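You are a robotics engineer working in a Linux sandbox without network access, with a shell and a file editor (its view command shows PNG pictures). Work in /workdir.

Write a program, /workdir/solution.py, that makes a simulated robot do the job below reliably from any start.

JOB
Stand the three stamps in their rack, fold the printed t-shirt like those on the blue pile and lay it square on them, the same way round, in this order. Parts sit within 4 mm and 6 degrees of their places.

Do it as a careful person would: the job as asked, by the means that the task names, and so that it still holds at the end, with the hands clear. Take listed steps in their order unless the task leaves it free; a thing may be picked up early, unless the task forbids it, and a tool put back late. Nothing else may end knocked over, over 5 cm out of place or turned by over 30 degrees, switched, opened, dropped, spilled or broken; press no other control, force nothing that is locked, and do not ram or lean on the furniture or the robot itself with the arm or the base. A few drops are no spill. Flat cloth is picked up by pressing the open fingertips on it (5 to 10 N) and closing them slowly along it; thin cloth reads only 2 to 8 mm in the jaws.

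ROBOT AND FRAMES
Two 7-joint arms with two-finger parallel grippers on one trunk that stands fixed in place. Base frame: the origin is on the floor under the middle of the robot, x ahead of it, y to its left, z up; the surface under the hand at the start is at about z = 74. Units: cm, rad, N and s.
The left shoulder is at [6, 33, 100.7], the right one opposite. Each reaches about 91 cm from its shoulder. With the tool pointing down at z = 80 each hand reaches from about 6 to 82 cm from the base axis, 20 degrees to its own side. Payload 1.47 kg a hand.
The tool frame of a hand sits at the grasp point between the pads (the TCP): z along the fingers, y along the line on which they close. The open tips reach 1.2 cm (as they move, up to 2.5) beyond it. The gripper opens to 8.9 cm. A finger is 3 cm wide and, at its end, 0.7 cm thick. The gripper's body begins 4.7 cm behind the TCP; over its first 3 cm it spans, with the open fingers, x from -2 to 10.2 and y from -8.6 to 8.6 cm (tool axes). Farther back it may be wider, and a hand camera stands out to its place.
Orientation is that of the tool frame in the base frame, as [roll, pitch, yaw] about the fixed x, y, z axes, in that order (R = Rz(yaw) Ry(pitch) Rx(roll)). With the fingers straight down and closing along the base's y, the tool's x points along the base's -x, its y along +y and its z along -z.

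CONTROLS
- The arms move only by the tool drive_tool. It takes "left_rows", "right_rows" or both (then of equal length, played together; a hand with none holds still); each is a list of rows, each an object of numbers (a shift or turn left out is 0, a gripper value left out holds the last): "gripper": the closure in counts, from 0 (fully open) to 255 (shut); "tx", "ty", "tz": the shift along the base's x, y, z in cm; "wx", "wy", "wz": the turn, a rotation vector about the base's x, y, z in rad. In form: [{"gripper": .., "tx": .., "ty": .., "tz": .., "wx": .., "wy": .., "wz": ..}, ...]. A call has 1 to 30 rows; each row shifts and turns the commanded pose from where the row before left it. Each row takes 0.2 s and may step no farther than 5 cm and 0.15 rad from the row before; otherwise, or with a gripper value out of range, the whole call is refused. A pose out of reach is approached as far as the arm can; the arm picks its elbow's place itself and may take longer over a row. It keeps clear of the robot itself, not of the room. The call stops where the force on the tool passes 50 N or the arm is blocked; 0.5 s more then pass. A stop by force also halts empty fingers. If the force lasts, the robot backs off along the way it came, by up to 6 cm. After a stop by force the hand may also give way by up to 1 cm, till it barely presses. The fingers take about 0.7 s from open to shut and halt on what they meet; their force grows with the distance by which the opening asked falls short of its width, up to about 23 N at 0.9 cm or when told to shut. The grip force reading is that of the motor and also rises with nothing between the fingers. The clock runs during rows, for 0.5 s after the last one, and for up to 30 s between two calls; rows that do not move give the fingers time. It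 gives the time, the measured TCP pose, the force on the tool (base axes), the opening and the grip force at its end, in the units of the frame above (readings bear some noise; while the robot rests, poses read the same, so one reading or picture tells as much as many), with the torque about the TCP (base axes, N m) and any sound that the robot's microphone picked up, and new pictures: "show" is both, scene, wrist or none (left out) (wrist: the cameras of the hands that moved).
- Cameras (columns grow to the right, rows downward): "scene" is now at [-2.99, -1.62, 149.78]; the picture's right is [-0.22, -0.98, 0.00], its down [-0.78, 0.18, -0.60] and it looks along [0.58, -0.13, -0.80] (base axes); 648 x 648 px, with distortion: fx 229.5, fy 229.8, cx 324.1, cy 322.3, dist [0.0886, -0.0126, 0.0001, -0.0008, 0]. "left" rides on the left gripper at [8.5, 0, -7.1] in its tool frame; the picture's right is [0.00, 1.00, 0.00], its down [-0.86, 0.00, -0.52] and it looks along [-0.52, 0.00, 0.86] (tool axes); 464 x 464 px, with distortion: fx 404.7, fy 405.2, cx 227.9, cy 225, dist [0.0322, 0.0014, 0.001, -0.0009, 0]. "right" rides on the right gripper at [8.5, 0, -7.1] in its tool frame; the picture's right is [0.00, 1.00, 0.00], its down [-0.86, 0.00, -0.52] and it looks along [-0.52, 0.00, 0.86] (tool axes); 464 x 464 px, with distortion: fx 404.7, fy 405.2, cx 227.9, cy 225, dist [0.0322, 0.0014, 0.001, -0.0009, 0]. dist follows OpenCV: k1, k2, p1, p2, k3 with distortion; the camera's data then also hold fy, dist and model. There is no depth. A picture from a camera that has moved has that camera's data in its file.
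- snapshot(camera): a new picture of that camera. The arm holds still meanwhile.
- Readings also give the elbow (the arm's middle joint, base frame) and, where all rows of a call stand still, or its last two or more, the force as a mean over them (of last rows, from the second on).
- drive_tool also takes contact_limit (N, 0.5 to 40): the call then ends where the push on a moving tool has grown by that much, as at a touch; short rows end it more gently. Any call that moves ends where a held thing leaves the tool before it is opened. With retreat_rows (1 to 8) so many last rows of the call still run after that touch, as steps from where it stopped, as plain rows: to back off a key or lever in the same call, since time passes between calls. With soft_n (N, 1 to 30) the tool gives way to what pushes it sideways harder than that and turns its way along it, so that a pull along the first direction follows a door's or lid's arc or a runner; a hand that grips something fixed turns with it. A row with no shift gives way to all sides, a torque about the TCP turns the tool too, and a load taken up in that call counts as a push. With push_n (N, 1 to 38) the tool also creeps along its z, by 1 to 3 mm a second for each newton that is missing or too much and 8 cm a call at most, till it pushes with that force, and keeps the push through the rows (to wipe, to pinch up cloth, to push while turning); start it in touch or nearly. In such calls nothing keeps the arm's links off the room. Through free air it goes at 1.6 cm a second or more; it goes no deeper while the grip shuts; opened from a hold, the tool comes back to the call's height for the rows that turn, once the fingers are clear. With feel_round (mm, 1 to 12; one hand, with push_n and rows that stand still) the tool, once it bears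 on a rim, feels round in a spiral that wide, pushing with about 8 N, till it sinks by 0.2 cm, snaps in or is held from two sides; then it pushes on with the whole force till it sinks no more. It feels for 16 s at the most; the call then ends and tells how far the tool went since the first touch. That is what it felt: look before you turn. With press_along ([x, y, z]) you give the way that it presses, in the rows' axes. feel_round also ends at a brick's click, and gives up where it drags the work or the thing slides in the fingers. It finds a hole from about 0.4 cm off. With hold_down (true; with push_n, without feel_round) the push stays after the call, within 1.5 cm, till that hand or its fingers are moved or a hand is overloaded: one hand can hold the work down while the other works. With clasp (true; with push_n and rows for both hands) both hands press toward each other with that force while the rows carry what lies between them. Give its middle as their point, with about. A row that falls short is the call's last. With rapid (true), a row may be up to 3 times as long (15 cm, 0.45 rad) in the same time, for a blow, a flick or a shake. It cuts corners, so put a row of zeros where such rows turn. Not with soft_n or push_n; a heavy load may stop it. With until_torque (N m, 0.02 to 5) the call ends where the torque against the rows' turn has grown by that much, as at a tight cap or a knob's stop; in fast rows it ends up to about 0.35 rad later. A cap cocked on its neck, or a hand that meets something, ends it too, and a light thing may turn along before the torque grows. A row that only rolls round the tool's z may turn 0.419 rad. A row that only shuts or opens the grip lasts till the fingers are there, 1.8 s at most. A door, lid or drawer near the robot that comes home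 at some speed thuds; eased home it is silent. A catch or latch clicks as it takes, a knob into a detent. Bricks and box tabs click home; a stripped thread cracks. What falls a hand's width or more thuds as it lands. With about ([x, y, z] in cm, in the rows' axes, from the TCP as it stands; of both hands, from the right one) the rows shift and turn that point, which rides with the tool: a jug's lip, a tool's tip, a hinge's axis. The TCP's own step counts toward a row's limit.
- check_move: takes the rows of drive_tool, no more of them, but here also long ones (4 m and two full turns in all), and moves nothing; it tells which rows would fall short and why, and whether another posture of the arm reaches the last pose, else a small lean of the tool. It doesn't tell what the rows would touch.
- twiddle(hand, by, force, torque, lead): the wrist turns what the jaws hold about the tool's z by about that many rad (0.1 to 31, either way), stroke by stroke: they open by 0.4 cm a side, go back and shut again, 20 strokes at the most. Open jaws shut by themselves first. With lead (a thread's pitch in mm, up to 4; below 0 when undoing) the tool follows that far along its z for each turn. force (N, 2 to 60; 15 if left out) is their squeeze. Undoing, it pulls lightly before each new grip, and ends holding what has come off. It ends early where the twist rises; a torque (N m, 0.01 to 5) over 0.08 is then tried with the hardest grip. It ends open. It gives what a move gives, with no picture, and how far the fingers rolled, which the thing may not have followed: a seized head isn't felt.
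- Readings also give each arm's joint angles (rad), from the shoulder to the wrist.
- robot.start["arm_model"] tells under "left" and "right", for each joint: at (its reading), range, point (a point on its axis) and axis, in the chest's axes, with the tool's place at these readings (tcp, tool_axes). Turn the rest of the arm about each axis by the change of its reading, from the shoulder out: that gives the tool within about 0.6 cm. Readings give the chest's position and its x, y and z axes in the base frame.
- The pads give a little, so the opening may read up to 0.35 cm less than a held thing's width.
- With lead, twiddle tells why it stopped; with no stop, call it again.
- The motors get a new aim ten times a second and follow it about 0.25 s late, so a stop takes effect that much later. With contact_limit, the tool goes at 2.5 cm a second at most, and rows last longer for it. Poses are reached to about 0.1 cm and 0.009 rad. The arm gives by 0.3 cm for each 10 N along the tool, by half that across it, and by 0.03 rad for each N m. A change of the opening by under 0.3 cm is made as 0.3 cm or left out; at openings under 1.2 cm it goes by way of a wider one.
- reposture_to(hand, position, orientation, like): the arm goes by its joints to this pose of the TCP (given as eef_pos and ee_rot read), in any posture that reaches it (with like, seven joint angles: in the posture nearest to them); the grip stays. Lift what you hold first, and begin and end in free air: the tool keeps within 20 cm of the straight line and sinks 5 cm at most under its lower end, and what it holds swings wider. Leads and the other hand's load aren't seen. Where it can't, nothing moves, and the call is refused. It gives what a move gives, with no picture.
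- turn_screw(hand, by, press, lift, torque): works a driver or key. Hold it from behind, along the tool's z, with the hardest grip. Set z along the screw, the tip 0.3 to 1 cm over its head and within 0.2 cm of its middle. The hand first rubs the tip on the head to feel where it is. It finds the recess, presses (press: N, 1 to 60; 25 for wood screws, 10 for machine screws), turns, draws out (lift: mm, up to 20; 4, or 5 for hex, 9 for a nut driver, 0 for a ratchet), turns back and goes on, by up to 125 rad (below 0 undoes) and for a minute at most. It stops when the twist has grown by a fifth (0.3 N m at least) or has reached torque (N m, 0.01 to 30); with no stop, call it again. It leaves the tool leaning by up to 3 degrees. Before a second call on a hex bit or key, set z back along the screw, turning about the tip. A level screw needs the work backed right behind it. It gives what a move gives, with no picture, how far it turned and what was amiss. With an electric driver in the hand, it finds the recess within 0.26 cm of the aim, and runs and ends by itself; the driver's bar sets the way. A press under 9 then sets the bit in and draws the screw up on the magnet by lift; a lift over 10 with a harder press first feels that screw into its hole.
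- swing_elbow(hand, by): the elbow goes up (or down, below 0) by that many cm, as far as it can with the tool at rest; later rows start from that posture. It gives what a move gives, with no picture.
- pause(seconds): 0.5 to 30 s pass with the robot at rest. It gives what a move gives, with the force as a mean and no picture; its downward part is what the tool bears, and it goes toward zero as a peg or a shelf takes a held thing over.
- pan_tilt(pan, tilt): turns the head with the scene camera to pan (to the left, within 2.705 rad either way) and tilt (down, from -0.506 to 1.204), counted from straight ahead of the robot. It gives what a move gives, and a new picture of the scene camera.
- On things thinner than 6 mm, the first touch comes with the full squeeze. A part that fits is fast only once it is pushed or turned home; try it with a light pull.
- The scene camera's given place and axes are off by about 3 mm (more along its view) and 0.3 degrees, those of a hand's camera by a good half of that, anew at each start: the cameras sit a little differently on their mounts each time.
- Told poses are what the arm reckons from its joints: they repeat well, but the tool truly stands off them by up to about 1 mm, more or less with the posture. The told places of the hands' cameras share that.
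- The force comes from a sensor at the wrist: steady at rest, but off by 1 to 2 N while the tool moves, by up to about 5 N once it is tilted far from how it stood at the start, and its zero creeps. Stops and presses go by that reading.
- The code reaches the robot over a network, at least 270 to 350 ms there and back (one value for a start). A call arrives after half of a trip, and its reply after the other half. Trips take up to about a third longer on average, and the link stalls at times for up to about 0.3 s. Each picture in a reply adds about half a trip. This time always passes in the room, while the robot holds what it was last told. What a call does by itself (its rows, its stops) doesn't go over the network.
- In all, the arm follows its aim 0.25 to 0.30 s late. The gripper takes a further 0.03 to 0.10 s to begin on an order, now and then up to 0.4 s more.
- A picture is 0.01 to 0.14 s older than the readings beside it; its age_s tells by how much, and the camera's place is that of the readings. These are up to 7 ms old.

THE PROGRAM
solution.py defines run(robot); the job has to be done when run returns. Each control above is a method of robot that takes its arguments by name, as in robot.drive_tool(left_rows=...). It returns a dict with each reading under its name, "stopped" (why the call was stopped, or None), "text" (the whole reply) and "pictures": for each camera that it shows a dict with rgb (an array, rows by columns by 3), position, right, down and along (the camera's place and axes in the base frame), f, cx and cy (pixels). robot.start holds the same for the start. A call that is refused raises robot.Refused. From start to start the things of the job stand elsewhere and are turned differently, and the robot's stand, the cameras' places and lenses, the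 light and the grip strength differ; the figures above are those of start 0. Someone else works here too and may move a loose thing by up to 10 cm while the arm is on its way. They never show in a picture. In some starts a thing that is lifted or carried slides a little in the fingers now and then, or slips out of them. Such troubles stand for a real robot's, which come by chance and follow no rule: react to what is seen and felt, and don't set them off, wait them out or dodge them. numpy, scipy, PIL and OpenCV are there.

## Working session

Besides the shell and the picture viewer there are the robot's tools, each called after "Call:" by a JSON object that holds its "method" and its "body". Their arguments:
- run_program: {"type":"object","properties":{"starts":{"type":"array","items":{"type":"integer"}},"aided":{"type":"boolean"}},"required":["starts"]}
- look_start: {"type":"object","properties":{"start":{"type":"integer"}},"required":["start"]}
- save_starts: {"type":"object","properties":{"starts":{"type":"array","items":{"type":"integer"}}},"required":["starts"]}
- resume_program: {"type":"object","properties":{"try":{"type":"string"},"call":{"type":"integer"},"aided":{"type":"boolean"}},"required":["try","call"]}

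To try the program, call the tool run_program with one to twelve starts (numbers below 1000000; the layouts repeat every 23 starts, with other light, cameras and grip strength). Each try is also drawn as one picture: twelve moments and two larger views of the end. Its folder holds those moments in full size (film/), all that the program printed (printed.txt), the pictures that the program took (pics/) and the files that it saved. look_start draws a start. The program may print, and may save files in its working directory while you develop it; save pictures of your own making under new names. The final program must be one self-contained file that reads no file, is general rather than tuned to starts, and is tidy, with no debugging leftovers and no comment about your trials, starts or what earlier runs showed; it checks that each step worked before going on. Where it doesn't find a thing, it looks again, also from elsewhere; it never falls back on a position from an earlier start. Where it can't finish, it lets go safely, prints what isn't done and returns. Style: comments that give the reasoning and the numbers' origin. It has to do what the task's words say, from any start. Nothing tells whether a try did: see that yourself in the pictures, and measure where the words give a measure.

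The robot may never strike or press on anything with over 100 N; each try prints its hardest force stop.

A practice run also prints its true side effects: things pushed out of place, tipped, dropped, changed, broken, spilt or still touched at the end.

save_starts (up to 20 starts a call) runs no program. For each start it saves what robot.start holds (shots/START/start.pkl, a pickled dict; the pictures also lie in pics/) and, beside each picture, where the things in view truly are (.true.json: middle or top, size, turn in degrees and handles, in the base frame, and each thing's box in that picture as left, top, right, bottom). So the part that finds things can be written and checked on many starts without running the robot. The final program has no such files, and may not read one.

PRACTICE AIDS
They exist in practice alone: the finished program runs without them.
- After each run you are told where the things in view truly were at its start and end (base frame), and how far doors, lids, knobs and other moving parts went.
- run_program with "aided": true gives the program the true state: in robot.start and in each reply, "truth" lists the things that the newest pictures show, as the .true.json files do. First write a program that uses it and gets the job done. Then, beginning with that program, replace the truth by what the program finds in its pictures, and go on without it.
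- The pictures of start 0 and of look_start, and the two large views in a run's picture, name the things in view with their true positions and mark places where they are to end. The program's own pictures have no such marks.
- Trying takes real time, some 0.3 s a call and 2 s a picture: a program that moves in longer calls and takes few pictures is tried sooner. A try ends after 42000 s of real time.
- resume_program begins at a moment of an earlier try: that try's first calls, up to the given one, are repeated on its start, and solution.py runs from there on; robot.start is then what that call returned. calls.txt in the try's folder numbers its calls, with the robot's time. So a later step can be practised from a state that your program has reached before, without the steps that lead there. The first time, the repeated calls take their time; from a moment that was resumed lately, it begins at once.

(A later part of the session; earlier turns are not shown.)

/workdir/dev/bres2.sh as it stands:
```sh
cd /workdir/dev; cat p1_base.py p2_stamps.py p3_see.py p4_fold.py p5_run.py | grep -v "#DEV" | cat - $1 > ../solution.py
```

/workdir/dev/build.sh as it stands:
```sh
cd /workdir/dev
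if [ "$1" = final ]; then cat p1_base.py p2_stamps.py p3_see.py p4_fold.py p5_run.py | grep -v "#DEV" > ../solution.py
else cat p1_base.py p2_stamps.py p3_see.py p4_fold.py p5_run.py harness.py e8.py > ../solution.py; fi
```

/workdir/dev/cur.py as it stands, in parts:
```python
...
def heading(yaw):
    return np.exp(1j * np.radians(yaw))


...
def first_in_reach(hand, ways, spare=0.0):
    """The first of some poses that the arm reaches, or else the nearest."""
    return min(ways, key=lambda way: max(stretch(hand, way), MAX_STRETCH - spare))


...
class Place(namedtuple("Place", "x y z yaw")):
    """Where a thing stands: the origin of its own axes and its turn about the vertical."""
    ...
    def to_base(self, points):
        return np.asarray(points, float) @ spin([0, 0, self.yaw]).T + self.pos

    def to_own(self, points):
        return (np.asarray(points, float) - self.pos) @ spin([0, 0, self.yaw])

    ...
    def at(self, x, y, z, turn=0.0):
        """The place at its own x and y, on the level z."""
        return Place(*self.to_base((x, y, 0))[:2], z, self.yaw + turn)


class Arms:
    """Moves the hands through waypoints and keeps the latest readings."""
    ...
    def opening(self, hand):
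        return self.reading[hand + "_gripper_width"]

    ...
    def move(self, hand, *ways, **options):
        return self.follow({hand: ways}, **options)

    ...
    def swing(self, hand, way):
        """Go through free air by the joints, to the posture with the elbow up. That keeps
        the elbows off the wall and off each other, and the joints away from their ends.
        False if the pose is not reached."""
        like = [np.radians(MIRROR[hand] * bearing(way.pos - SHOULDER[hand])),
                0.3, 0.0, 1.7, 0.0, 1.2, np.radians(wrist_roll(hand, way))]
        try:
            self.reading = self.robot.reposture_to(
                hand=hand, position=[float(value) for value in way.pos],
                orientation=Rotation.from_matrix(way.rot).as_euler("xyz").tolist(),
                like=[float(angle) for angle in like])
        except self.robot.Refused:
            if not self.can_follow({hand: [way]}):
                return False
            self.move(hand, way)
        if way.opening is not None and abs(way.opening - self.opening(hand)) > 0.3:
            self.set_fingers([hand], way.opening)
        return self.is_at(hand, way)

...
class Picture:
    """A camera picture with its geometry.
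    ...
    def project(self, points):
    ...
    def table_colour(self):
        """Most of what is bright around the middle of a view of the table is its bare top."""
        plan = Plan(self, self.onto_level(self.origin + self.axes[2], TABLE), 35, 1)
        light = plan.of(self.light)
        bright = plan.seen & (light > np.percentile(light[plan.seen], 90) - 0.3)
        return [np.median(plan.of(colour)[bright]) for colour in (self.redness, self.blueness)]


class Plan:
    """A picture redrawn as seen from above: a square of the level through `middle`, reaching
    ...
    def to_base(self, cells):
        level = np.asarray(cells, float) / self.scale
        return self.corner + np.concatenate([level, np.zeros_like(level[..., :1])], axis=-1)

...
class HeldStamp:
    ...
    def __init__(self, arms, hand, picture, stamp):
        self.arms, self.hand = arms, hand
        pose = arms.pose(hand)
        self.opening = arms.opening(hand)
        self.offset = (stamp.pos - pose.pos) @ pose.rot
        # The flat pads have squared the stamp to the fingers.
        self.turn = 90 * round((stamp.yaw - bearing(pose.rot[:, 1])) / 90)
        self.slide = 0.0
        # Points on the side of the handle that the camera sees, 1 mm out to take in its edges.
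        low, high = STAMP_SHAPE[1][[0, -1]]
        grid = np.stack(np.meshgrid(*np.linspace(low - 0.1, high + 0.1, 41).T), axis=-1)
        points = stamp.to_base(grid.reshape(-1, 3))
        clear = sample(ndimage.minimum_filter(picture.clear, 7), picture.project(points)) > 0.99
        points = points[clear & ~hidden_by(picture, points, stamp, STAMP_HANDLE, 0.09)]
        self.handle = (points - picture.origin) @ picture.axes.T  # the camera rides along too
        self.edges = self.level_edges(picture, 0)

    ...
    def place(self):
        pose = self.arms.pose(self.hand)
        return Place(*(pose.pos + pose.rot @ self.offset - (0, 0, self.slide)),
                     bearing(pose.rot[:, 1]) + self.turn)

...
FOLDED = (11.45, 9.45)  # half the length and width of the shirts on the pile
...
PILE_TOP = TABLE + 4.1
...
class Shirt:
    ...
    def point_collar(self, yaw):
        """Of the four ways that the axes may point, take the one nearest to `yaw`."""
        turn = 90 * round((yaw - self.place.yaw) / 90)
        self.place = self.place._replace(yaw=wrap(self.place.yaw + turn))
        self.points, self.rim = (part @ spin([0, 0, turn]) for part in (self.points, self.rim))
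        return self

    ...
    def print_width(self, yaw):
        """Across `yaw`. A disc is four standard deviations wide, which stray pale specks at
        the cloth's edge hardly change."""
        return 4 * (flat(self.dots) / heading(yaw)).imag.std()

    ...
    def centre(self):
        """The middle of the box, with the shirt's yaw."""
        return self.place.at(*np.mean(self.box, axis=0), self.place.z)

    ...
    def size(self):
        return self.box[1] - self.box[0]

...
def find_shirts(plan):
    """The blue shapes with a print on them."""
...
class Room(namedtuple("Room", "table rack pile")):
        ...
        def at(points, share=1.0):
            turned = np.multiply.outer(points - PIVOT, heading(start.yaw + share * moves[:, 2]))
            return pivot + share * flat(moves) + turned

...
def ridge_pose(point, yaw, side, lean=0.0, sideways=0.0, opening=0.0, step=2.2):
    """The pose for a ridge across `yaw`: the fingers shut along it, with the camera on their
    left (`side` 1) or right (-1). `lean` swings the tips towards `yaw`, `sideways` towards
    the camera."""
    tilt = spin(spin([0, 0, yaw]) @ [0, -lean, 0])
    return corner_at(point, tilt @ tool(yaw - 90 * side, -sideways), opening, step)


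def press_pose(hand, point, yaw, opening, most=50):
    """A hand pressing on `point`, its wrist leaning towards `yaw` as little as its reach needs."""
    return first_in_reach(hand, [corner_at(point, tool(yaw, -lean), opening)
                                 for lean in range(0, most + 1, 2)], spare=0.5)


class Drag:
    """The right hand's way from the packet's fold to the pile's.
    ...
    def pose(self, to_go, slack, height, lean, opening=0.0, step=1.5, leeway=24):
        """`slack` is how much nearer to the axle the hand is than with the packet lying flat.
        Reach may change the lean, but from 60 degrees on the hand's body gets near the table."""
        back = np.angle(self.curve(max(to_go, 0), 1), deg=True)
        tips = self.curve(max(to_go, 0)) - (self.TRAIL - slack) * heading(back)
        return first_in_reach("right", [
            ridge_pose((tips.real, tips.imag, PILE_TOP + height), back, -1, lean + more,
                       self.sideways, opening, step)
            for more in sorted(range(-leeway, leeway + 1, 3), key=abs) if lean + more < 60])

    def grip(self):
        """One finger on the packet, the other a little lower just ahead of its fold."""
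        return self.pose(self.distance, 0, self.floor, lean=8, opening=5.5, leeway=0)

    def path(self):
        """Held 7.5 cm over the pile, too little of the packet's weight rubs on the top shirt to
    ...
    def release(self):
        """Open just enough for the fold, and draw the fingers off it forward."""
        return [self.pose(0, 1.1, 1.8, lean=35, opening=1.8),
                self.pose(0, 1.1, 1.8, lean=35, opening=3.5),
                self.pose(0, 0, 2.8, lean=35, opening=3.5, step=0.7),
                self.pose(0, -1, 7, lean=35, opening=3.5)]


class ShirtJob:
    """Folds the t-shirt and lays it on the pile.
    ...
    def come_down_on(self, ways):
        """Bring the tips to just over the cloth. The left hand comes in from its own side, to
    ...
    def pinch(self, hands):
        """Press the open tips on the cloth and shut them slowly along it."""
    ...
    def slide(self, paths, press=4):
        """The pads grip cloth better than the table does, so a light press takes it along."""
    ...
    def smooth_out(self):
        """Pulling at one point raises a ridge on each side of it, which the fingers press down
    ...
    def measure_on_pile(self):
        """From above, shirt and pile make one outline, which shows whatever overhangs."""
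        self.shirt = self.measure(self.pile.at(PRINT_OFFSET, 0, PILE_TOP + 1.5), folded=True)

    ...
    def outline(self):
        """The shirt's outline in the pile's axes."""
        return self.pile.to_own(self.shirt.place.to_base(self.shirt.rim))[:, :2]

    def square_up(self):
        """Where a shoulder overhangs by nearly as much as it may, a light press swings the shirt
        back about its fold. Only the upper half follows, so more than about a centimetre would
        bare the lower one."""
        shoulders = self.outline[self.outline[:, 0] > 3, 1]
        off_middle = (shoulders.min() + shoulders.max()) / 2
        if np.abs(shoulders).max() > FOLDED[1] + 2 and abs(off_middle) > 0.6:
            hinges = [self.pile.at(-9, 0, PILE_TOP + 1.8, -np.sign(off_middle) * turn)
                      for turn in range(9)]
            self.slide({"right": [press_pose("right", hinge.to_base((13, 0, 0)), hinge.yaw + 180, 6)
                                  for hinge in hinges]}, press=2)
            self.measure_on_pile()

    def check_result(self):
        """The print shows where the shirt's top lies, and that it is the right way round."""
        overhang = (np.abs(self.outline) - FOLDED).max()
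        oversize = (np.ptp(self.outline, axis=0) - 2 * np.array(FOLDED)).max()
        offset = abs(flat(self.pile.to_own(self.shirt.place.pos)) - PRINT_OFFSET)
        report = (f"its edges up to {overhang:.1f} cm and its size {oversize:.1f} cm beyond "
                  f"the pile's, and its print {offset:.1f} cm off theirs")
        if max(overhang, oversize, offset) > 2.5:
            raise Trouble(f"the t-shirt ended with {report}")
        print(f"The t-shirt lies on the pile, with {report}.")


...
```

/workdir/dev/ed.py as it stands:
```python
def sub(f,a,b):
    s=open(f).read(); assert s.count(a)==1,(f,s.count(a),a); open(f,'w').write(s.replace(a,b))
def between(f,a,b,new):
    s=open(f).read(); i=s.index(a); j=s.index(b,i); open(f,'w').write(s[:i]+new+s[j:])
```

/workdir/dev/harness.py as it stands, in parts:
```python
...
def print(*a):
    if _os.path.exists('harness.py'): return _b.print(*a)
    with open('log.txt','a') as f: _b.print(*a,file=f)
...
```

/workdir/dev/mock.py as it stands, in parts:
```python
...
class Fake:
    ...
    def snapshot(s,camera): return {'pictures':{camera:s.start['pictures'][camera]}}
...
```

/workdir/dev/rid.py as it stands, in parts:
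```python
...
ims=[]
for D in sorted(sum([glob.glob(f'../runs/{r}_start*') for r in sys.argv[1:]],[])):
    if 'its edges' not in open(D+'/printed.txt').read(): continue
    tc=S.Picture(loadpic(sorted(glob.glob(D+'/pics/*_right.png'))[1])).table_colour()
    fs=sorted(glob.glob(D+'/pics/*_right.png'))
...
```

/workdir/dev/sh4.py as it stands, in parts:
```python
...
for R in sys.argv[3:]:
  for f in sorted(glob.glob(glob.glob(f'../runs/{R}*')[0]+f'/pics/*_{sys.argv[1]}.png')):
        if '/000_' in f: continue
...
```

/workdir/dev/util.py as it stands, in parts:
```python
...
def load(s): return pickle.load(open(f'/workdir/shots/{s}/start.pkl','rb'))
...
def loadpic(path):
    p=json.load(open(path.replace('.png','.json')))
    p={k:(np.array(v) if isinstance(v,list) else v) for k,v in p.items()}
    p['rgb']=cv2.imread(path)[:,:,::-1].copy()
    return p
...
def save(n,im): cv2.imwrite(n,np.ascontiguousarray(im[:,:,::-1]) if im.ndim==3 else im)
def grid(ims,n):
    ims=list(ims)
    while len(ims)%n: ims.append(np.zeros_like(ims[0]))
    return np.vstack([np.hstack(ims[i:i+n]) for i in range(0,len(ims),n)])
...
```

View /workdir/dev/a.png

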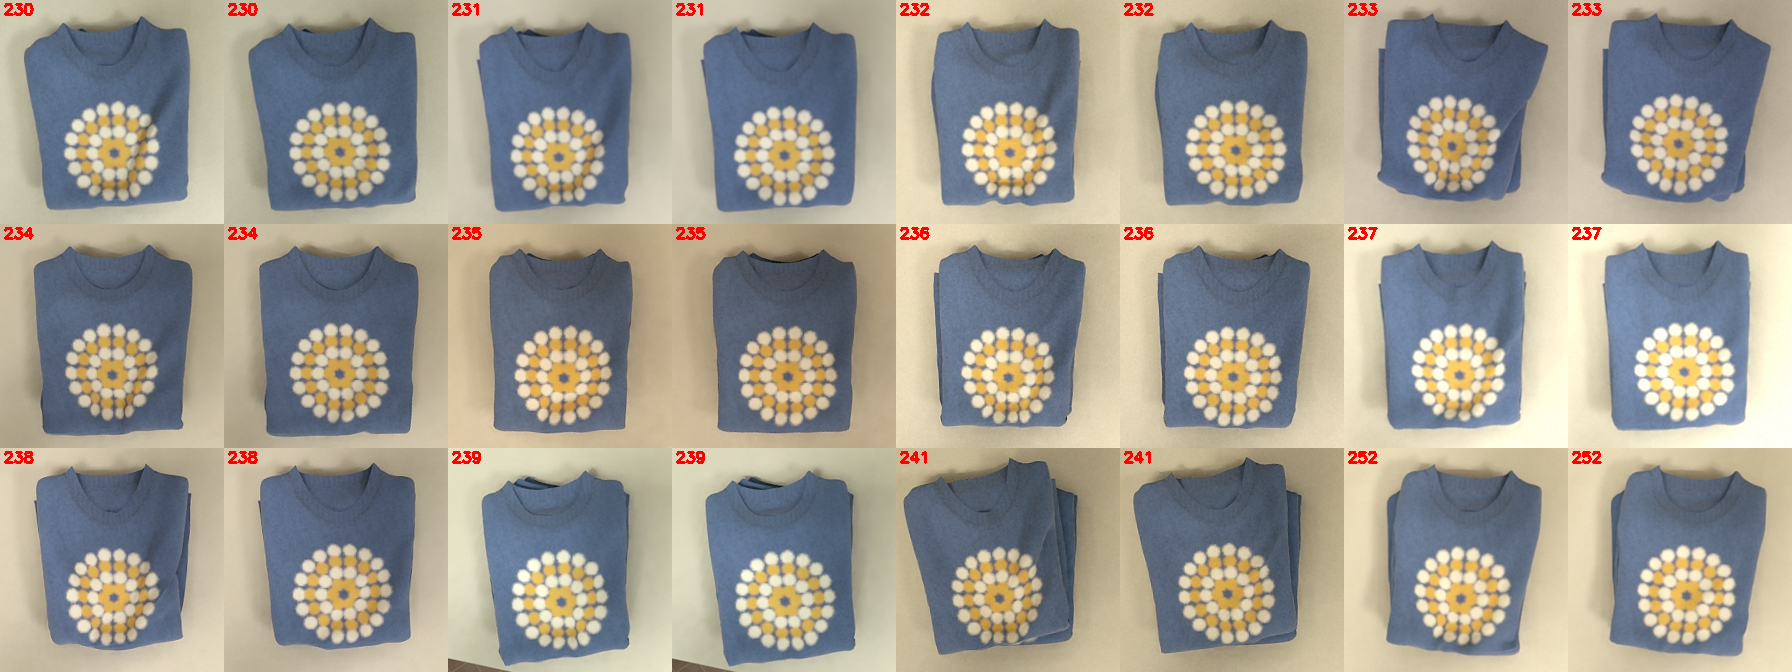

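```bash
cd /workdir/dev && cat > skew2.py <<'E'
import sys
from util import *
import cur as S
def shirt(f,tc,z):
    p=loadpic(f); P=S.Picture(p,tc); P.clear[280:,:75]=0; P.clear[280:,-85:]=0
    aim=p['position']+(z-p['position'][2])/p['along'][2]*p['along']
    return min(S.find_shirts(S.Plan(P,aim,42,6)),key=lambda s:np.linalg.norm(s.place.pos-aim))
rows=[]
for D in sorted(sum([glob.glob(f'../runs/{r}_start*') for r in sys.argv[1:]],[])):
    if 'its edges' not in open(D+'/printed.txt').read(): continue
    fs=sorted(glob.glob(D+'/pics/*_right.png')); tc=S.Picture(loadpic(fs[1])).table_colour()
    pile=shirt(fs[1],tc,S.PILE_TOP).point_collar(0).centre
    last=loadpic(fs[-1])['position']; on=[f for f in fs[-5:] if np.linalg.norm(loadpic(f)['position']-last)<.3]
    pk=shirt(fs[fs.index(on[0])-1],tc,76).point_collar(pile.yaw+35); sh=shirt(on[0],tc,79.6).point_collar(0)
    o=pile.to_own(sh.place.to_base(sh.rim)); s=o[o[:,0]>5,1]
    dr=S.Drag(pk.centre._replace(z=75.2),pk.size[0],pile)
    n=int(D.split('start')[1])
    rows.append((n%23,n,round(pk.place.yaw-pile.yaw),dr.sideways,round(s.max()-9.1+s.min()+9.1,1),on[0]))
pickle.dump(rows,open('skew2.pkl','wb'))
from itertools import groupby
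for k,g in groupby(sorted(rows),key=lambda r:r[0]):
    g=list(g); print(k,'turn',round(np.mean([r[2] for r in g])),'side',g[0][3],[float(r[4]) for r in g])
E
python skew2.py 066 067 070 071 078 079 081 088 | sort -k3 -n
```

```text
13 turn 19 side 0 [-1.7, 1.4, 0.7]
16 turn 19 side 0 [0.3, 1.5, 0.6, -0.0]
9 turn 19 side 0 [0.8, -0.5, 1.2, 1.2, -0.4]
10 turn 20 side 0 [1.3, -0.0, 0.3]
14 turn 20 side 15 [1.3, -0.2, -0.1]
15 turn 20 side 0 [1.3, 0.3, 2.4, 1.3]
21 turn 20 side 0 [1.2, -0.0, -0.9, 0.8]
4 turn 20 side 9 [-0.8, 0.2, 1.7, -0.1]
0 turn 21 side 0 [-0.5, 0.9, 0.6, 1.2]
1 turn 21 side 0 [0.7, -0.7, -0.1, 1.5]
17 turn 21 side 0 [0.9, 0.3, -2.0]
5 turn 21 side 0 [-0.2, -1.6, -0.3, -0.1, 0.2]
8 turn 21 side 0 [0.9, -0.5, 1.0, -0.1, 0.4, -0.4]
2 turn 22 side 0 [1.3, -0.5, -1.3, 0.4, 1.3]
22 turn 22 side 18 [1.0, -0.4, 1.9, -1.8]
6 turn 24 side 15 [-0.4, 0.6, 0.8, -0.2]
7 turn 27 side 12 [1.8, -1.1, 1.6, 1.0]
3 turn 33 side 24 [0.2, 0.5, -1.7, -0.6]
18 turn 39 side 15 [-0.2, -1.6, 0.8, -1.7]
20 turn 43 side 18 [2.4, -0.9, -3.1, 0.5]
12 turn 63 side 33 [3.6, 1.5, 1.8, 2.9]
19 turn 68 side 33 [-0.4, 0.8, 1.3, -3.3]
11 turn 76 side 45 [2.4, 2.4, 3.3, 4.5, 2.8]
```

```bash
cd /workdir/dev && cat > skew3.py <<'E'
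import sys,os
from util import *
import cur as S
exec(open('skew2.py').read().split('rows=[]')[0])
rows=pickle.load(open('skew2.pkl','rb')); ims=[]
for r in sorted(rows):
    if r[0] not in (11,12,19): continue
    D=os.path.dirname(r[5]); fs=sorted(glob.glob(D+'/*_right.png')); tc=S.Picture(loadpic(fs[1])).table_colour()
    pile=shirt(fs[1],tc,S.PILE_TOP).point_collar(0).centre
    f0=fs[fs.index(r[5])-1]; pk=shirt(f0,tc,76).point_collar(pile.yaw+35)
    dr=S.Drag(pk.centre._replace(z=75.2),pk.size[0],pile)
    def lean(w):
        return round(np.degrees(np.arcsin(abs(w.rot[2,1]))))
    print(r[0],r[1],r[4],'pile',np.round(pile)[[0,1,3]],'pk',pile.to_own(pk.centre.pos)[:2].round(),r[2],'side',dr.sideways,'leans',[lean(w) for w in dr.path()[2::3]])
    for f,z,c in ((f0,76,pk.centre),(r[5],79.6,pile)):
        p=loadpic(f); P=S.Picture(p,tc)
        g=np.arange(-14,14,.125); pts=c._replace(z=z).to_base(np.stack([*np.meshgrid(-g,-g,indexing='ij'),np.zeros((len(g),len(g)))],-1))
        uv=P.project(pts).astype(np.float32); im=cv2.remap(p['rgb'],uv[...,0],uv[...,1],cv2.INTER_CUBIC)
        im=(255*(im/255)**.6).astype(np.uint8); cv2.putText(im,f'{r[0]} {r[1]}',(3,14),0,.5,(255,0,0),2); ims.append(im)
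save('a.png',grid(ims,8))
E
python skew3.py
```

```text
11 172 2.4 pile [ 70. -69.  -5.] pk [16. 25.] 76 side 45 leans [50, 35, 50, 50, 42]
11 195 2.4 pile [ 70. -69.  -6.] pk [18. 25.] 74 side 42 leans [50, 32, 50, 50, 42]
11 218 3.3 pile [ 70. -70.  -6.] pk [16. 25.] 78 side 45 leans [50, 29, 50, 50, 42]
11 241 4.5 pile [ 70. -69.  -6.] pk [16. 25.] 78 side 45 leans [50, 32, 50, 50, 42]
11 1023 2.8 pile [ 70. -69.  -6.] pk [16. 25.] 76 side 42 leans [50, 26, 50, 50, 42]
12 173 3.6 pile [ 68. -69.  -2.] pk [22. 22.] 59 side 33 leans [50, 50, 50, 50, 42]
12 196 1.5 pile [ 68. -70.  -3.] pk [20. 23.] 63 side 36 leans [50, 38, 50, 50, 42]
12 219 1.8 pile [ 68. -69.  -2.] pk [20. 23.] 64 side 36 leans [50, 38, 50, 50, 42]
12 1070 2.9 pile [ 68. -70.  -2.] pk [20. 23.] 65 side 36 leans [50, 35, 50, 50, 42]
19 180 -0.4 pile [ 68. -66. -12.] pk [18. 24.] 72 side 33 leans [50, 50, 50, 50, 42]
19 203 0.8 pile [ 68. -66. -12.] pk [18. 23.] 67 side 30 leans [50, 50, 50, 50, 42]
19 226 1.3 pile [ 68. -65. -12.] pk [19. 23.] 63 side 27 leans [50, 50, 50, 50, 42]
19 1054 -3.3 pile [ 68. -66. -12.] pk [18. 24.] 68 side 30 leans [50, 47, 50, 50, 42]
```

View /workdir/dev/a.png

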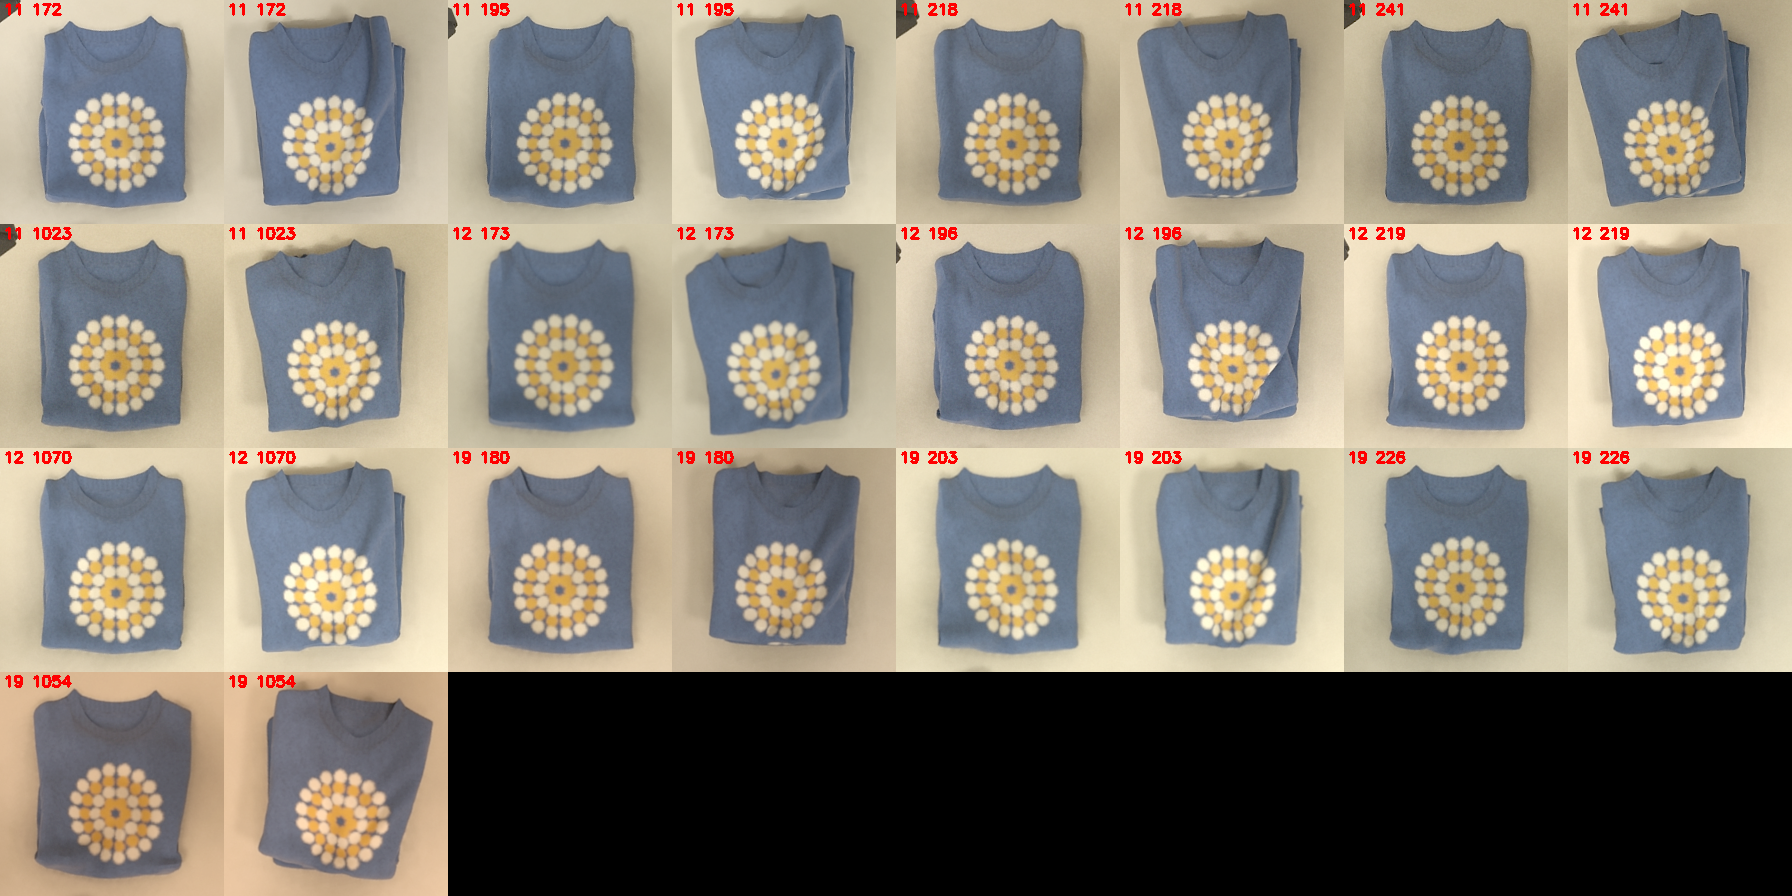

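```bash
cd /workdir/dev && sed -n 150,209p ../runs/088_start241/calls.txt | awk '{printf "%s:%d:%s ", $1,$2,substr($4,1,2)}'; echo; cat > geo.py <<'E'
import sys,os
from util import *
import cur as S
exec(open('skew2.py').read().split('rows=[]')[0])
for r in pickle.load(open('skew2.pkl','rb')):
    if str(r[1]) not in sys.argv: continue
    D=os.path.dirname(r[5]); fs=sorted(glob.glob(D+'/*_right.png')); tc=S.Picture(loadpic(fs[1])).table_colour()
    pile=shirt(fs[1],tc,S.PILE_TOP).point_collar(0).centre
    pk=shirt(fs[fs.index(r[5])-1],tc,76).point_collar(pile.yaw+35)
    print(r[1],D,np.round(pile,2).tolist(),np.round(pk.centre,2).tolist(),pk.size[0].round(2))
E
python geo.py 241 233 173 1054; head -c 600 sl6.py
```

```text
150:426:dr 151:428:dr 152:436:dr 153:442:dr 154:445:dr 155:450:re 156:452:dr 157:454:re 158:455:sn 159:458:re 160:458:sn 161:463:re 162:465:dr 163:472:dr 164:474:dr 165:476:dr 166:479:re 167:479:sn 168:482:re 169:484:dr 170:486:dr 171:492:dr 172:499:dr 173:503:dr 174:506:dr 175:507:dr 176:509:dr 177:512:re 178:512:sn 179:514:re 180:516:dr 181:518:dr 182:523:dr 183:525:dr 184:526:re 185:527:dr 186:529:dr 187:534:dr 188:536:dr 189:538:re 190:540:dr 191:542:dr 192:547:dr 193:549:dr 194:551:re 195:553:dr 196:555:dr 197:560:dr 198:562:dr 199:564:re 200:565:sn 201:567:re 202:569:dr 203:571:dr 204:575:dr 205:577:dr 206:579:dr 207:581:re 208:581:sn 209:584:re 
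1054 ../runs/066_start1054/pics [68.08, -65.66, 78.1, -11.5] [90.42, -46.18, 76.0, 56.25] 23.43
173 ../runs/070_start173/pics [68.33, -69.43, 78.1, -1.75] [91.23, -48.5, 76.0, 57.25] 23.75
233 ../runs/088_start233/pics [63.43, -53.94, 78.1, -3.0] [92.11, -44.34, 76.0, 30.0] 23.14
241 ../runs/088_start241/pics [70.17, -69.25, 78.1, -5.75] [88.6, -46.06, 76.0, 71.75] 23.13
from util import *
import cur as S
from scipy.spatial.transform import Rotation
for run in ('068_start162','068_start149','068_start1021'):
    R,out=runpics(run); line=[]
    for n,c,f,st,tr in out:
        if c!='left' or st['left_gripper_width']>3.2: continue
        p=loadpic(f); rot=Rotation.from_euler('xyz',st['left_ee_rot']).as_matrix()
        px=project(p,np.array(st['left_eef_pos'])[None])[0]
        line.append('%d:%.1f,%.1f'%(n,*px))
    print(run,*line)
```

```bash
cd /workdir/dev && cat > r241.py <<'E'


def make(robot,pile):
    arms=Arms(robot); job=ShirtJob(arms,None,None); job.pile=Place(*pile); job.check_unmoved=lambda:None
    m=job.measure_on_pile
    def mm():
        m(); t=[t for t in robot.snapshot(camera='right').get('truth',[]) if 'printed' in t['name']][0]
        o=job.outline; s=o[o[:,0]>5,1]
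        print('print',np.round(job.pile.to_own(job.shirt.place.pos)[:2],1),'w %.1f'%job.shirt.print_width(job.pile.yaw-22),'shoulders %.1f %.1f'%(s.min(),s.max()),'neck/mid/hems y',np.round(job.pile.to_own([t['neck'],t['centre'],*t['own_corners'][:2]])[:,1],1))
    job.measure_on_pile=mm
    return arms,job
def pose(self, to_go, slack, height, lean, opening=0.0, step=1.5, leeway=24):
    back = np.angle(self.curve(max(to_go, 0), 1), deg=True)
    tips = self.curve(max(to_go, 0)) - (self.TRAIL - slack + 1j*OFF) * heading(back)
    return first_in_reach("right", [
        ridge_pose((tips.real, tips.imag, PILE_TOP + height), back, -1, lean + more, self.sideways, opening, step)
        for more in sorted(range(-leeway, leeway + 1, 3), key=abs) if lean + more < 60])
def dodrag(arms,job,pk,length,more=0):
    drag=Drag(Place(*pk),length,job.pile)
    job.come_down_on({'right':drag.grip()}); print('side',drag.sideways,job.pinch(['right']),arms.opening('right'),arms.move('right',*drag.path()),arms.opening('right'))
    arms.move('right',*drag.release()); job.measure_on_pile()
E
cp r241.py r241a.py; cat >> r241a.py <<'E'
Drag.pose=pose; OFF=1.3
def run(robot):
    arms,job=make(robot,[70.17,-69.25,78.1,-5.75]); dodrag(arms,job,[88.6,-46.06,75.2,71.75],23.13)
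    job.smooth_out()
E
sh bres2.sh r241a.py
```

```text
(no output)
```

Call:
{"method": "resume_program", "body": {"try": "088_start241", "call": 167, "aided": true}}

```text
start 241: the program ran to its end; ended at 563 s after 35 calls; force stops 0; side effects: none; picture: runs/089_start241/film.png
truly, at the start (base frame, cm): stamp rack middle [74.0, 19.0, 75.0], turned 53.0 degrees; carved stamp middle [49.0, -3.5, 76.3], turned -133.0 degrees; carved stamp middle [57.9, 0.8, 76.3], turned 102.0 degrees; carved stamp middle [68.4, -9.0, 76.3], turned 162.0 degrees; printed t-shirt middle [70.1, -30.0, 74.2], its own corners (two of the hem, then the upper outer ends) [[47.0, -13.3, 74.2], [47.0, -46.6, 74.2], [81.6, -55.2, 74.3], [81.6, -4.8, 74.3]], the middle of its top edge [90.4, -30.0, 74.2], 100% lying open
truly, at the end (base frame, cm): stamp rack middle [73.4, 19.0, 75.0], turned 53.0 degrees; carved stamp middle [78.5, 15.3, 77.3], turned -126.0 degrees; carved stamp middle [73.5, 19.0, 77.3], turned 53.0 degrees; carved stamp middle [68.6, 22.8, 77.3], turned -127.0 degrees; printed t-shirt middle [69.9, -69.8, 79.2], its own corners (two of the hem, then the upper outer ends) [[77.2, -68.1, 79.2], [79.0, -73.5, 79.2], [76.0, -69.6, 78.8], [74.0, -75.2, 79.5]], the middle of its top edge [80.6, -71.5, 78.3], 27% lying open; folded blue t-shirt middle [70.0, -69.1, 77.1], turned -95.0 degrees; folded blue t-shirt middle [71.0, -70.4, 75.0], turned -98.0 degrees
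side 48 True 0.52 True 0.41
print [-4.2 -0. ] w 11.4 shoulders -9.6 9.0 neck/mid/hems y [-0.6 -0.1  1.9 -3.4]
print [-4.3 -0.9] w 12.3 shoulders -10.4 8.9 neck/mid/hems y [-1.2 -0.6  1.8 -3.3]
```

```bash
cd /workdir/dev; cp r241.py r241b.py; cat >> r241b.py <<'E'
def pat(job,side,x,opening=0):
    arms=job.arms; o=job.outline; out=(side*o[np.abs(o[:,0]-x)<2,1]).max()
    start,end=(press_pose('right',job.pile.at(x,side*y,PILE_TOP-0.8).pos,job.pile.yaw+180,opening) for y in (out+2.5,FOLDED[1]+0.7))
    job.come_down_on({'right':start}); print('pat',out,arms.move('right',start,end._replace(step=0.5),contact_limit=8)); arms.move('right',start); job.measure_on_pile()
def run(robot):
    arms,job=make(robot,[70.17,-69.25,78.1,-5.75]); dodrag(arms,job,[88.6,-46.06,75.2,71.75],23.13)
    pat(job,1,6); job.smooth_out()
E
sh bres2.sh r241b.py
```

```text
(no output)
```

Call:
{"method": "resume_program", "body": {"try": "088_start241", "call": 167, "aided": true}}

```text
start 241: the program ran to its end; ended at 586 s after 45 calls; force stops 0; side effects: none; picture: runs/090_start241/film.png
truly, at the start (base frame, cm): stamp rack middle [74.0, 19.0, 75.0], turned 53.0 degrees; carved stamp middle [49.0, -3.5, 76.3], turned -133.0 degrees; carved stamp middle [57.9, 0.8, 76.3], turned 102.0 degrees; carved stamp middle [68.4, -9.0, 76.3], turned 162.0 degrees; printed t-shirt middle [70.1, -30.0, 74.2], its own corners (two of the hem, then the upper outer ends) [[47.0, -13.3, 74.2], [47.0, -46.6, 74.2], [81.6, -55.2, 74.3], [81.6, -4.8, 74.3]], the middle of its top edge [90.4, -30.0, 74.2], 100% lying open
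truly, at the end (base frame, cm): stamp rack middle [73.4, 19.0, 75.0], turned 53.0 degrees; carved stamp middle [78.5, 15.3, 77.3], turned -126.0 degrees; carved stamp middle [73.5, 19.0, 77.3], turned 53.0 degrees; carved stamp middle [68.6, 22.8, 77.3], turned -127.0 degrees; printed t-shirt middle [70.1, -67.9, 79.2], its own corners (two of the hem, then the upper outer ends) [[76.7, -65.5, 79.2], [79.7, -71.0, 79.2], [76.5, -66.8, 79.0], [74.8, -72.4, 79.7]], the middle of its top edge [81.0, -67.6, 78.3], 28% lying open; folded blue t-shirt middle [69.8, -69.5, 77.1], turned -99.0 degrees; folded blue t-shirt middle [71.0, -70.4, 75.0], turned -98.0 degrees
side 45 True 0.43 True 0.41
print [-4.3  1.1] w 11.4 shoulders -8.6 12.9 neck/mid/hems y [3.9 1.9 5.3 0.3]
pat 12.859164800099967 True
print [-4.4  0.9] w 11.4 shoulders -9.0 11.1 neck/mid/hems y [ 2.8  1.4  4.4 -0.8]
print [-4.4  0.7] w 12.3 shoulders -9.0 11.2 neck/mid/hems y [ 2.7  1.3  4.4 -0.8]
```

```bash
cd /workdir/dev && cp solution_v088.py ../solution.py; cat > sh5.py <<'E'
from util import *
import sys,os
from PIL import Image
ims=[]
for R in sys.argv[1:]:
  for f in [f for f in sorted(glob.glob(glob.glob(f'../runs/{R}*')[0]+'/pics/*_right.png')) if '/000_' not in f][::-2][::-1]:
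        im=np.array(Image.open(f).convert('RGB').crop((72,62,392,382))); im=(255*(im/255)**.6).astype(np.uint8).copy()
        cv2.putText(im,R[:3]+' '+os.path.basename(f)[:3],(3,14),0,.5,(255,0,0),1); ims.append(im)
save('a.png',grid(ims,min(len(ims),5)))
E
python sh5.py 089 090
```

```text
(no output)
```

View /workdir/dev/a.png

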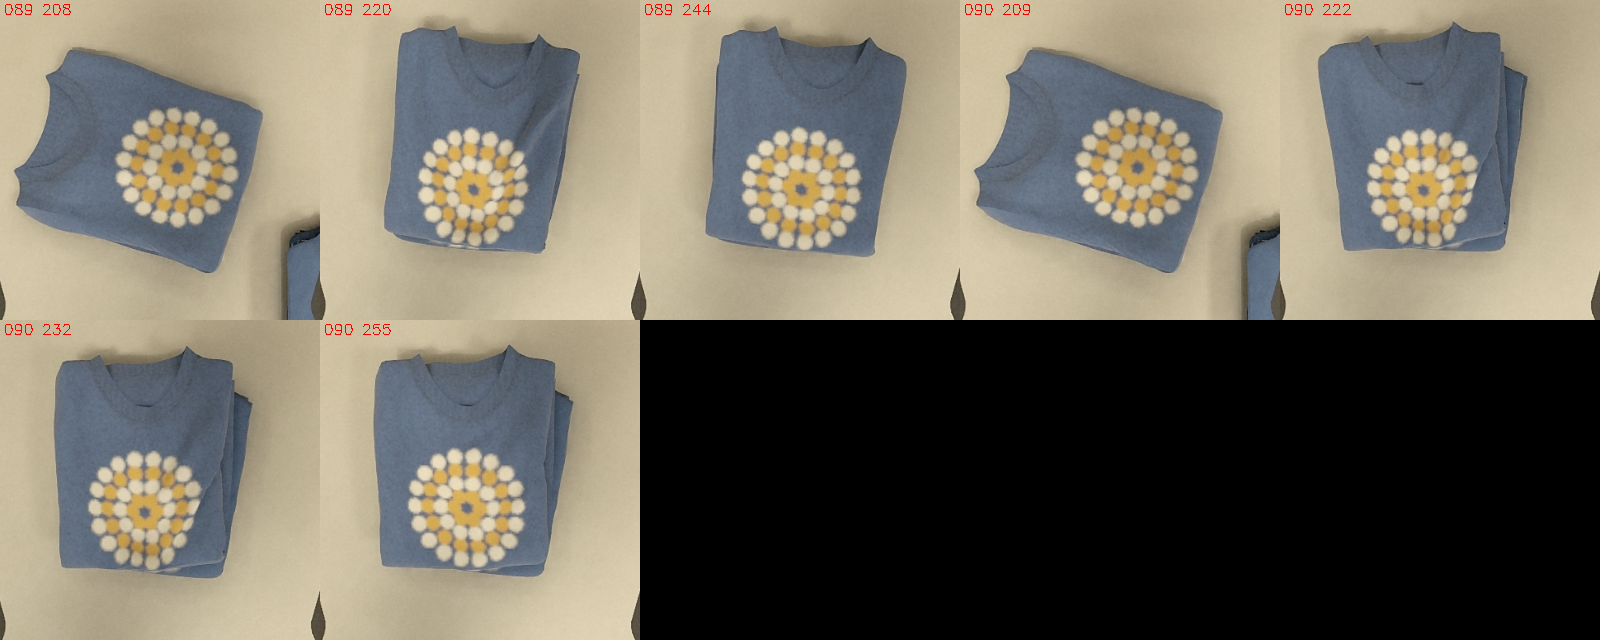

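```bash
cd /workdir/dev; cmp ../solution.py solution_v088.py; cat > skew4.py <<'E'
import sys,os
from util import *
import cur as S
exec(open('skew2.py').read().split('rows=[]')[0])
out=[]
for r in pickle.load(open('skew2.pkl','rb')):
    D=os.path.dirname(r[5]); fs=sorted(glob.glob(D+'/*_right.png')); tc=S.Picture(loadpic(fs[1])).table_colour()
    pile=shirt(fs[1],tc,S.PILE_TOP).point_collar(0).centre
    pk=shirt(fs[fs.index(r[5])-1],tc,76).point_collar(pile.yaw+35)
    c=pk.centre; P=c.to_own(pk.place.to_base(pk.points))
    def sk(f):
        sh=shirt(f,tc,79.6).point_collar(0); o=pile.to_own(sh.place.to_base(sh.rim)); s=o[o[:,0]>5,1]
        return s.max()+s.min(),pile.to_own(sh.place.pos)[1],sh.print_width(pile.yaw-22)
    front=P[P[:,0]<P[:,0].min()+4,1]
    out.append((r[0],r[1],r[2],r[3],c.to_own(pk.place.pos)[1],P[:,1].mean(),(front.min()+front.max())/2,*sk(r[5]),*sk(fs[-1])))
np.save('skew4.npy',np.array(out))
E
python skew4.py; python - <<'E'
import numpy as np
A=np.load('/workdir/dev/skew4.npy'); n=len(A)
lay,st,turn,side,pr,cen,fr,sk,py,w,sk2,py2,w2=A.T
print(n,'sd print,centroid,front',pr.std().round(2),cen.std().round(2),fr.std().round(2),'means',pr.mean().round(2),cen.mean().round(2),fr.mean().round(2))
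for name,y in (('skew',sk),('final',sk2),('print y',py)):
  for names,X in (('turn side pr cen fr',[turn-20,side,pr,cen,fr]),('over27 pr',[np.maximum(side-27,0),pr]),('step33',[side>=33])):
    X=np.c_[np.ones(n),np.array(X,float).T]; b=np.linalg.lstsq(X,y,rcond=None)[0]; res=y-X@b; se=np.sqrt(np.diag(np.linalg.inv(X.T@X)))*res.std()
    print(name,names,b.round(3),'t',(b/se).round(1),'sd %.2f -> %.2f'%(y.std(),res.std()))
print([(int(a),int(b),round(c,1),round(d,1),round(e,1)) for a,b,c,d,e in A[A[:,3]>=24][:,[1,3,4,7,10]].tolist()])
E
```

```text
94 sd print,centroid,front 0.42 0.16 0.26 means -0.27 -0.08 -0.04
skew turn side pr cen fr [ 0.258  0.02   0.011  0.465  0.756 -1.221] t [ 1.3  1.1  0.5  1.1  0.4 -1.1] sd 1.33 -> 1.24
skew over27 pr [0.262 0.175 0.242] t [1.9 6.1 0.9] sd 1.33 -> 1.13
skew step33 [0.198 2.252] t [1.6 5.9] sd 1.33 -> 1.14
final turn side pr cen fr [ 0.107  0.019  0.009  0.298  0.939 -1.004] t [ 0.6  1.1  0.4  0.7  0.5 -0.9] sd 1.27 -> 1.19
final over27 pr [0.108 0.162 0.211] t [0.8 5.8 0.8] sd 1.27 -> 1.09
final step33 [0.052 2.09 ] t [0.4 5.7] sd 1.27 -> 1.09
print y turn side pr cen fr [ 0.127  0.007  0.007  1.179 -0.466 -0.142] t [ 2.2  1.4  1.   9.1 -0.8 -0.4] sd 0.56 -> 0.37
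print y over27 pr [0.178 0.067 1.018] t [ 4.4  8.1 12.5] sd 0.56 -> 0.32
print y step33 [-0.074  0.681] t [-1.3  3.9] sd 0.56 -> 0.52
[(1023, 42, -0.5, 2.8, 2.8), (1038, 27, -0.6, -0.6, -0.6), (1054, 30, -0.5, -3.3, -2.3), (1070, 36, -0.6, 2.9, 2.8), (164, 24, -0.2, 0.2, -0.3), (172, 45, -0.6, 2.4, 2.6), (173, 33, -0.4, 3.6, 2.8), (180, 33, -0.0, -0.4, -0.7), (187, 24, 0.1, 0.5, 0.4), (195, 42, -0.5, 2.4, 2.3), (196, 36, -0.4, 1.5, 1.2), (203, 30, -0.4, 0.8, -0.3), (218, 45, -0.5, 3.3, 2.2), (219, 36, -0.7, 1.8, 1.8), (226, 27, -0.6, 1.3, 1.2), (233, 24, 0.5, -1.7, -1.6), (241, 45, -0.4, 4.5, 3.7)]
```

```bash
cd /workdir/dev && cp p4_fold.py p4_v088.py && python - <<'E'
from ed import *
sub('p4_fold.py','''        tips = self.curve(max(to_go, 0)) - (self.TRAIL - slack) * heading(back)
''','''        # From a sideways lean of 28 degrees on, the tips' upper corners stand clear of the packet.
        # The lower ones, 0.9 cm to the left, must then be on its middle line, or it trails askew.
        aside = np.interp(self.sideways, (28, 40), (0, 0.9))
        tips = self.curve(max(to_go, 0)) - complex(self.TRAIL - slack, aside) * heading(back)
''')
between('p4_fold.py','    def square_up','    def check_result','''    def square_up(self):
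        """Where a shoulder overhangs by nearly as much as it may, a light press swings the shirt
        back about its fold. Only the upper half follows, which begins to bare the lower one. So
        it goes a centimetre at a time, and a second time only at the very limit."""
        for allowed in (2.0, 2.3):
            shoulders = self.outline[self.outline[:, 0] > 3, 1]
            off_middle = (shoulders.min() + shoulders.max()) / 2
            if np.abs(shoulders).max() < FOLDED[1] + allowed or abs(off_middle) < 0.6:
                return
            hinges = [self.pile.at(-9, 0, PILE_TOP + 1.8, -np.sign(off_middle) * turn)
                      for turn in range(9)]
            self.slide({"right": [press_pose("right", hinge.to_base((13, 0, 0)), hinge.yaw + 180, 6)
                                  for hinge in hinges]}, press=2)
            self.measure_on_pile()

''')
E
sh build.sh final && cp ../solution.py cur.py && cp ../solution.py solution_v091.py && awk 'length>100' ../solution.py | wc -l; python -c "
import cur as S
for pile,pk,l in (([70.17,-69.25,78.1,-5.75],[88.6,-46.06,75.2,71.75],23.13),([68.33,-69.43,78.1,-1.75],[91.23,-48.5,75.2,57.25],23.75),([68.08,-65.66,78.1,-11.5],[90.42,-46.18,75.2,56.25],23.43)):
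    print(S.Drag(S.Place(*pk),l,S.Place(*pile)).sideways)"; diff solution_v088.py ../solution.py | grep -c '^[<>]'
```

```text
0
48
36
30
17
```

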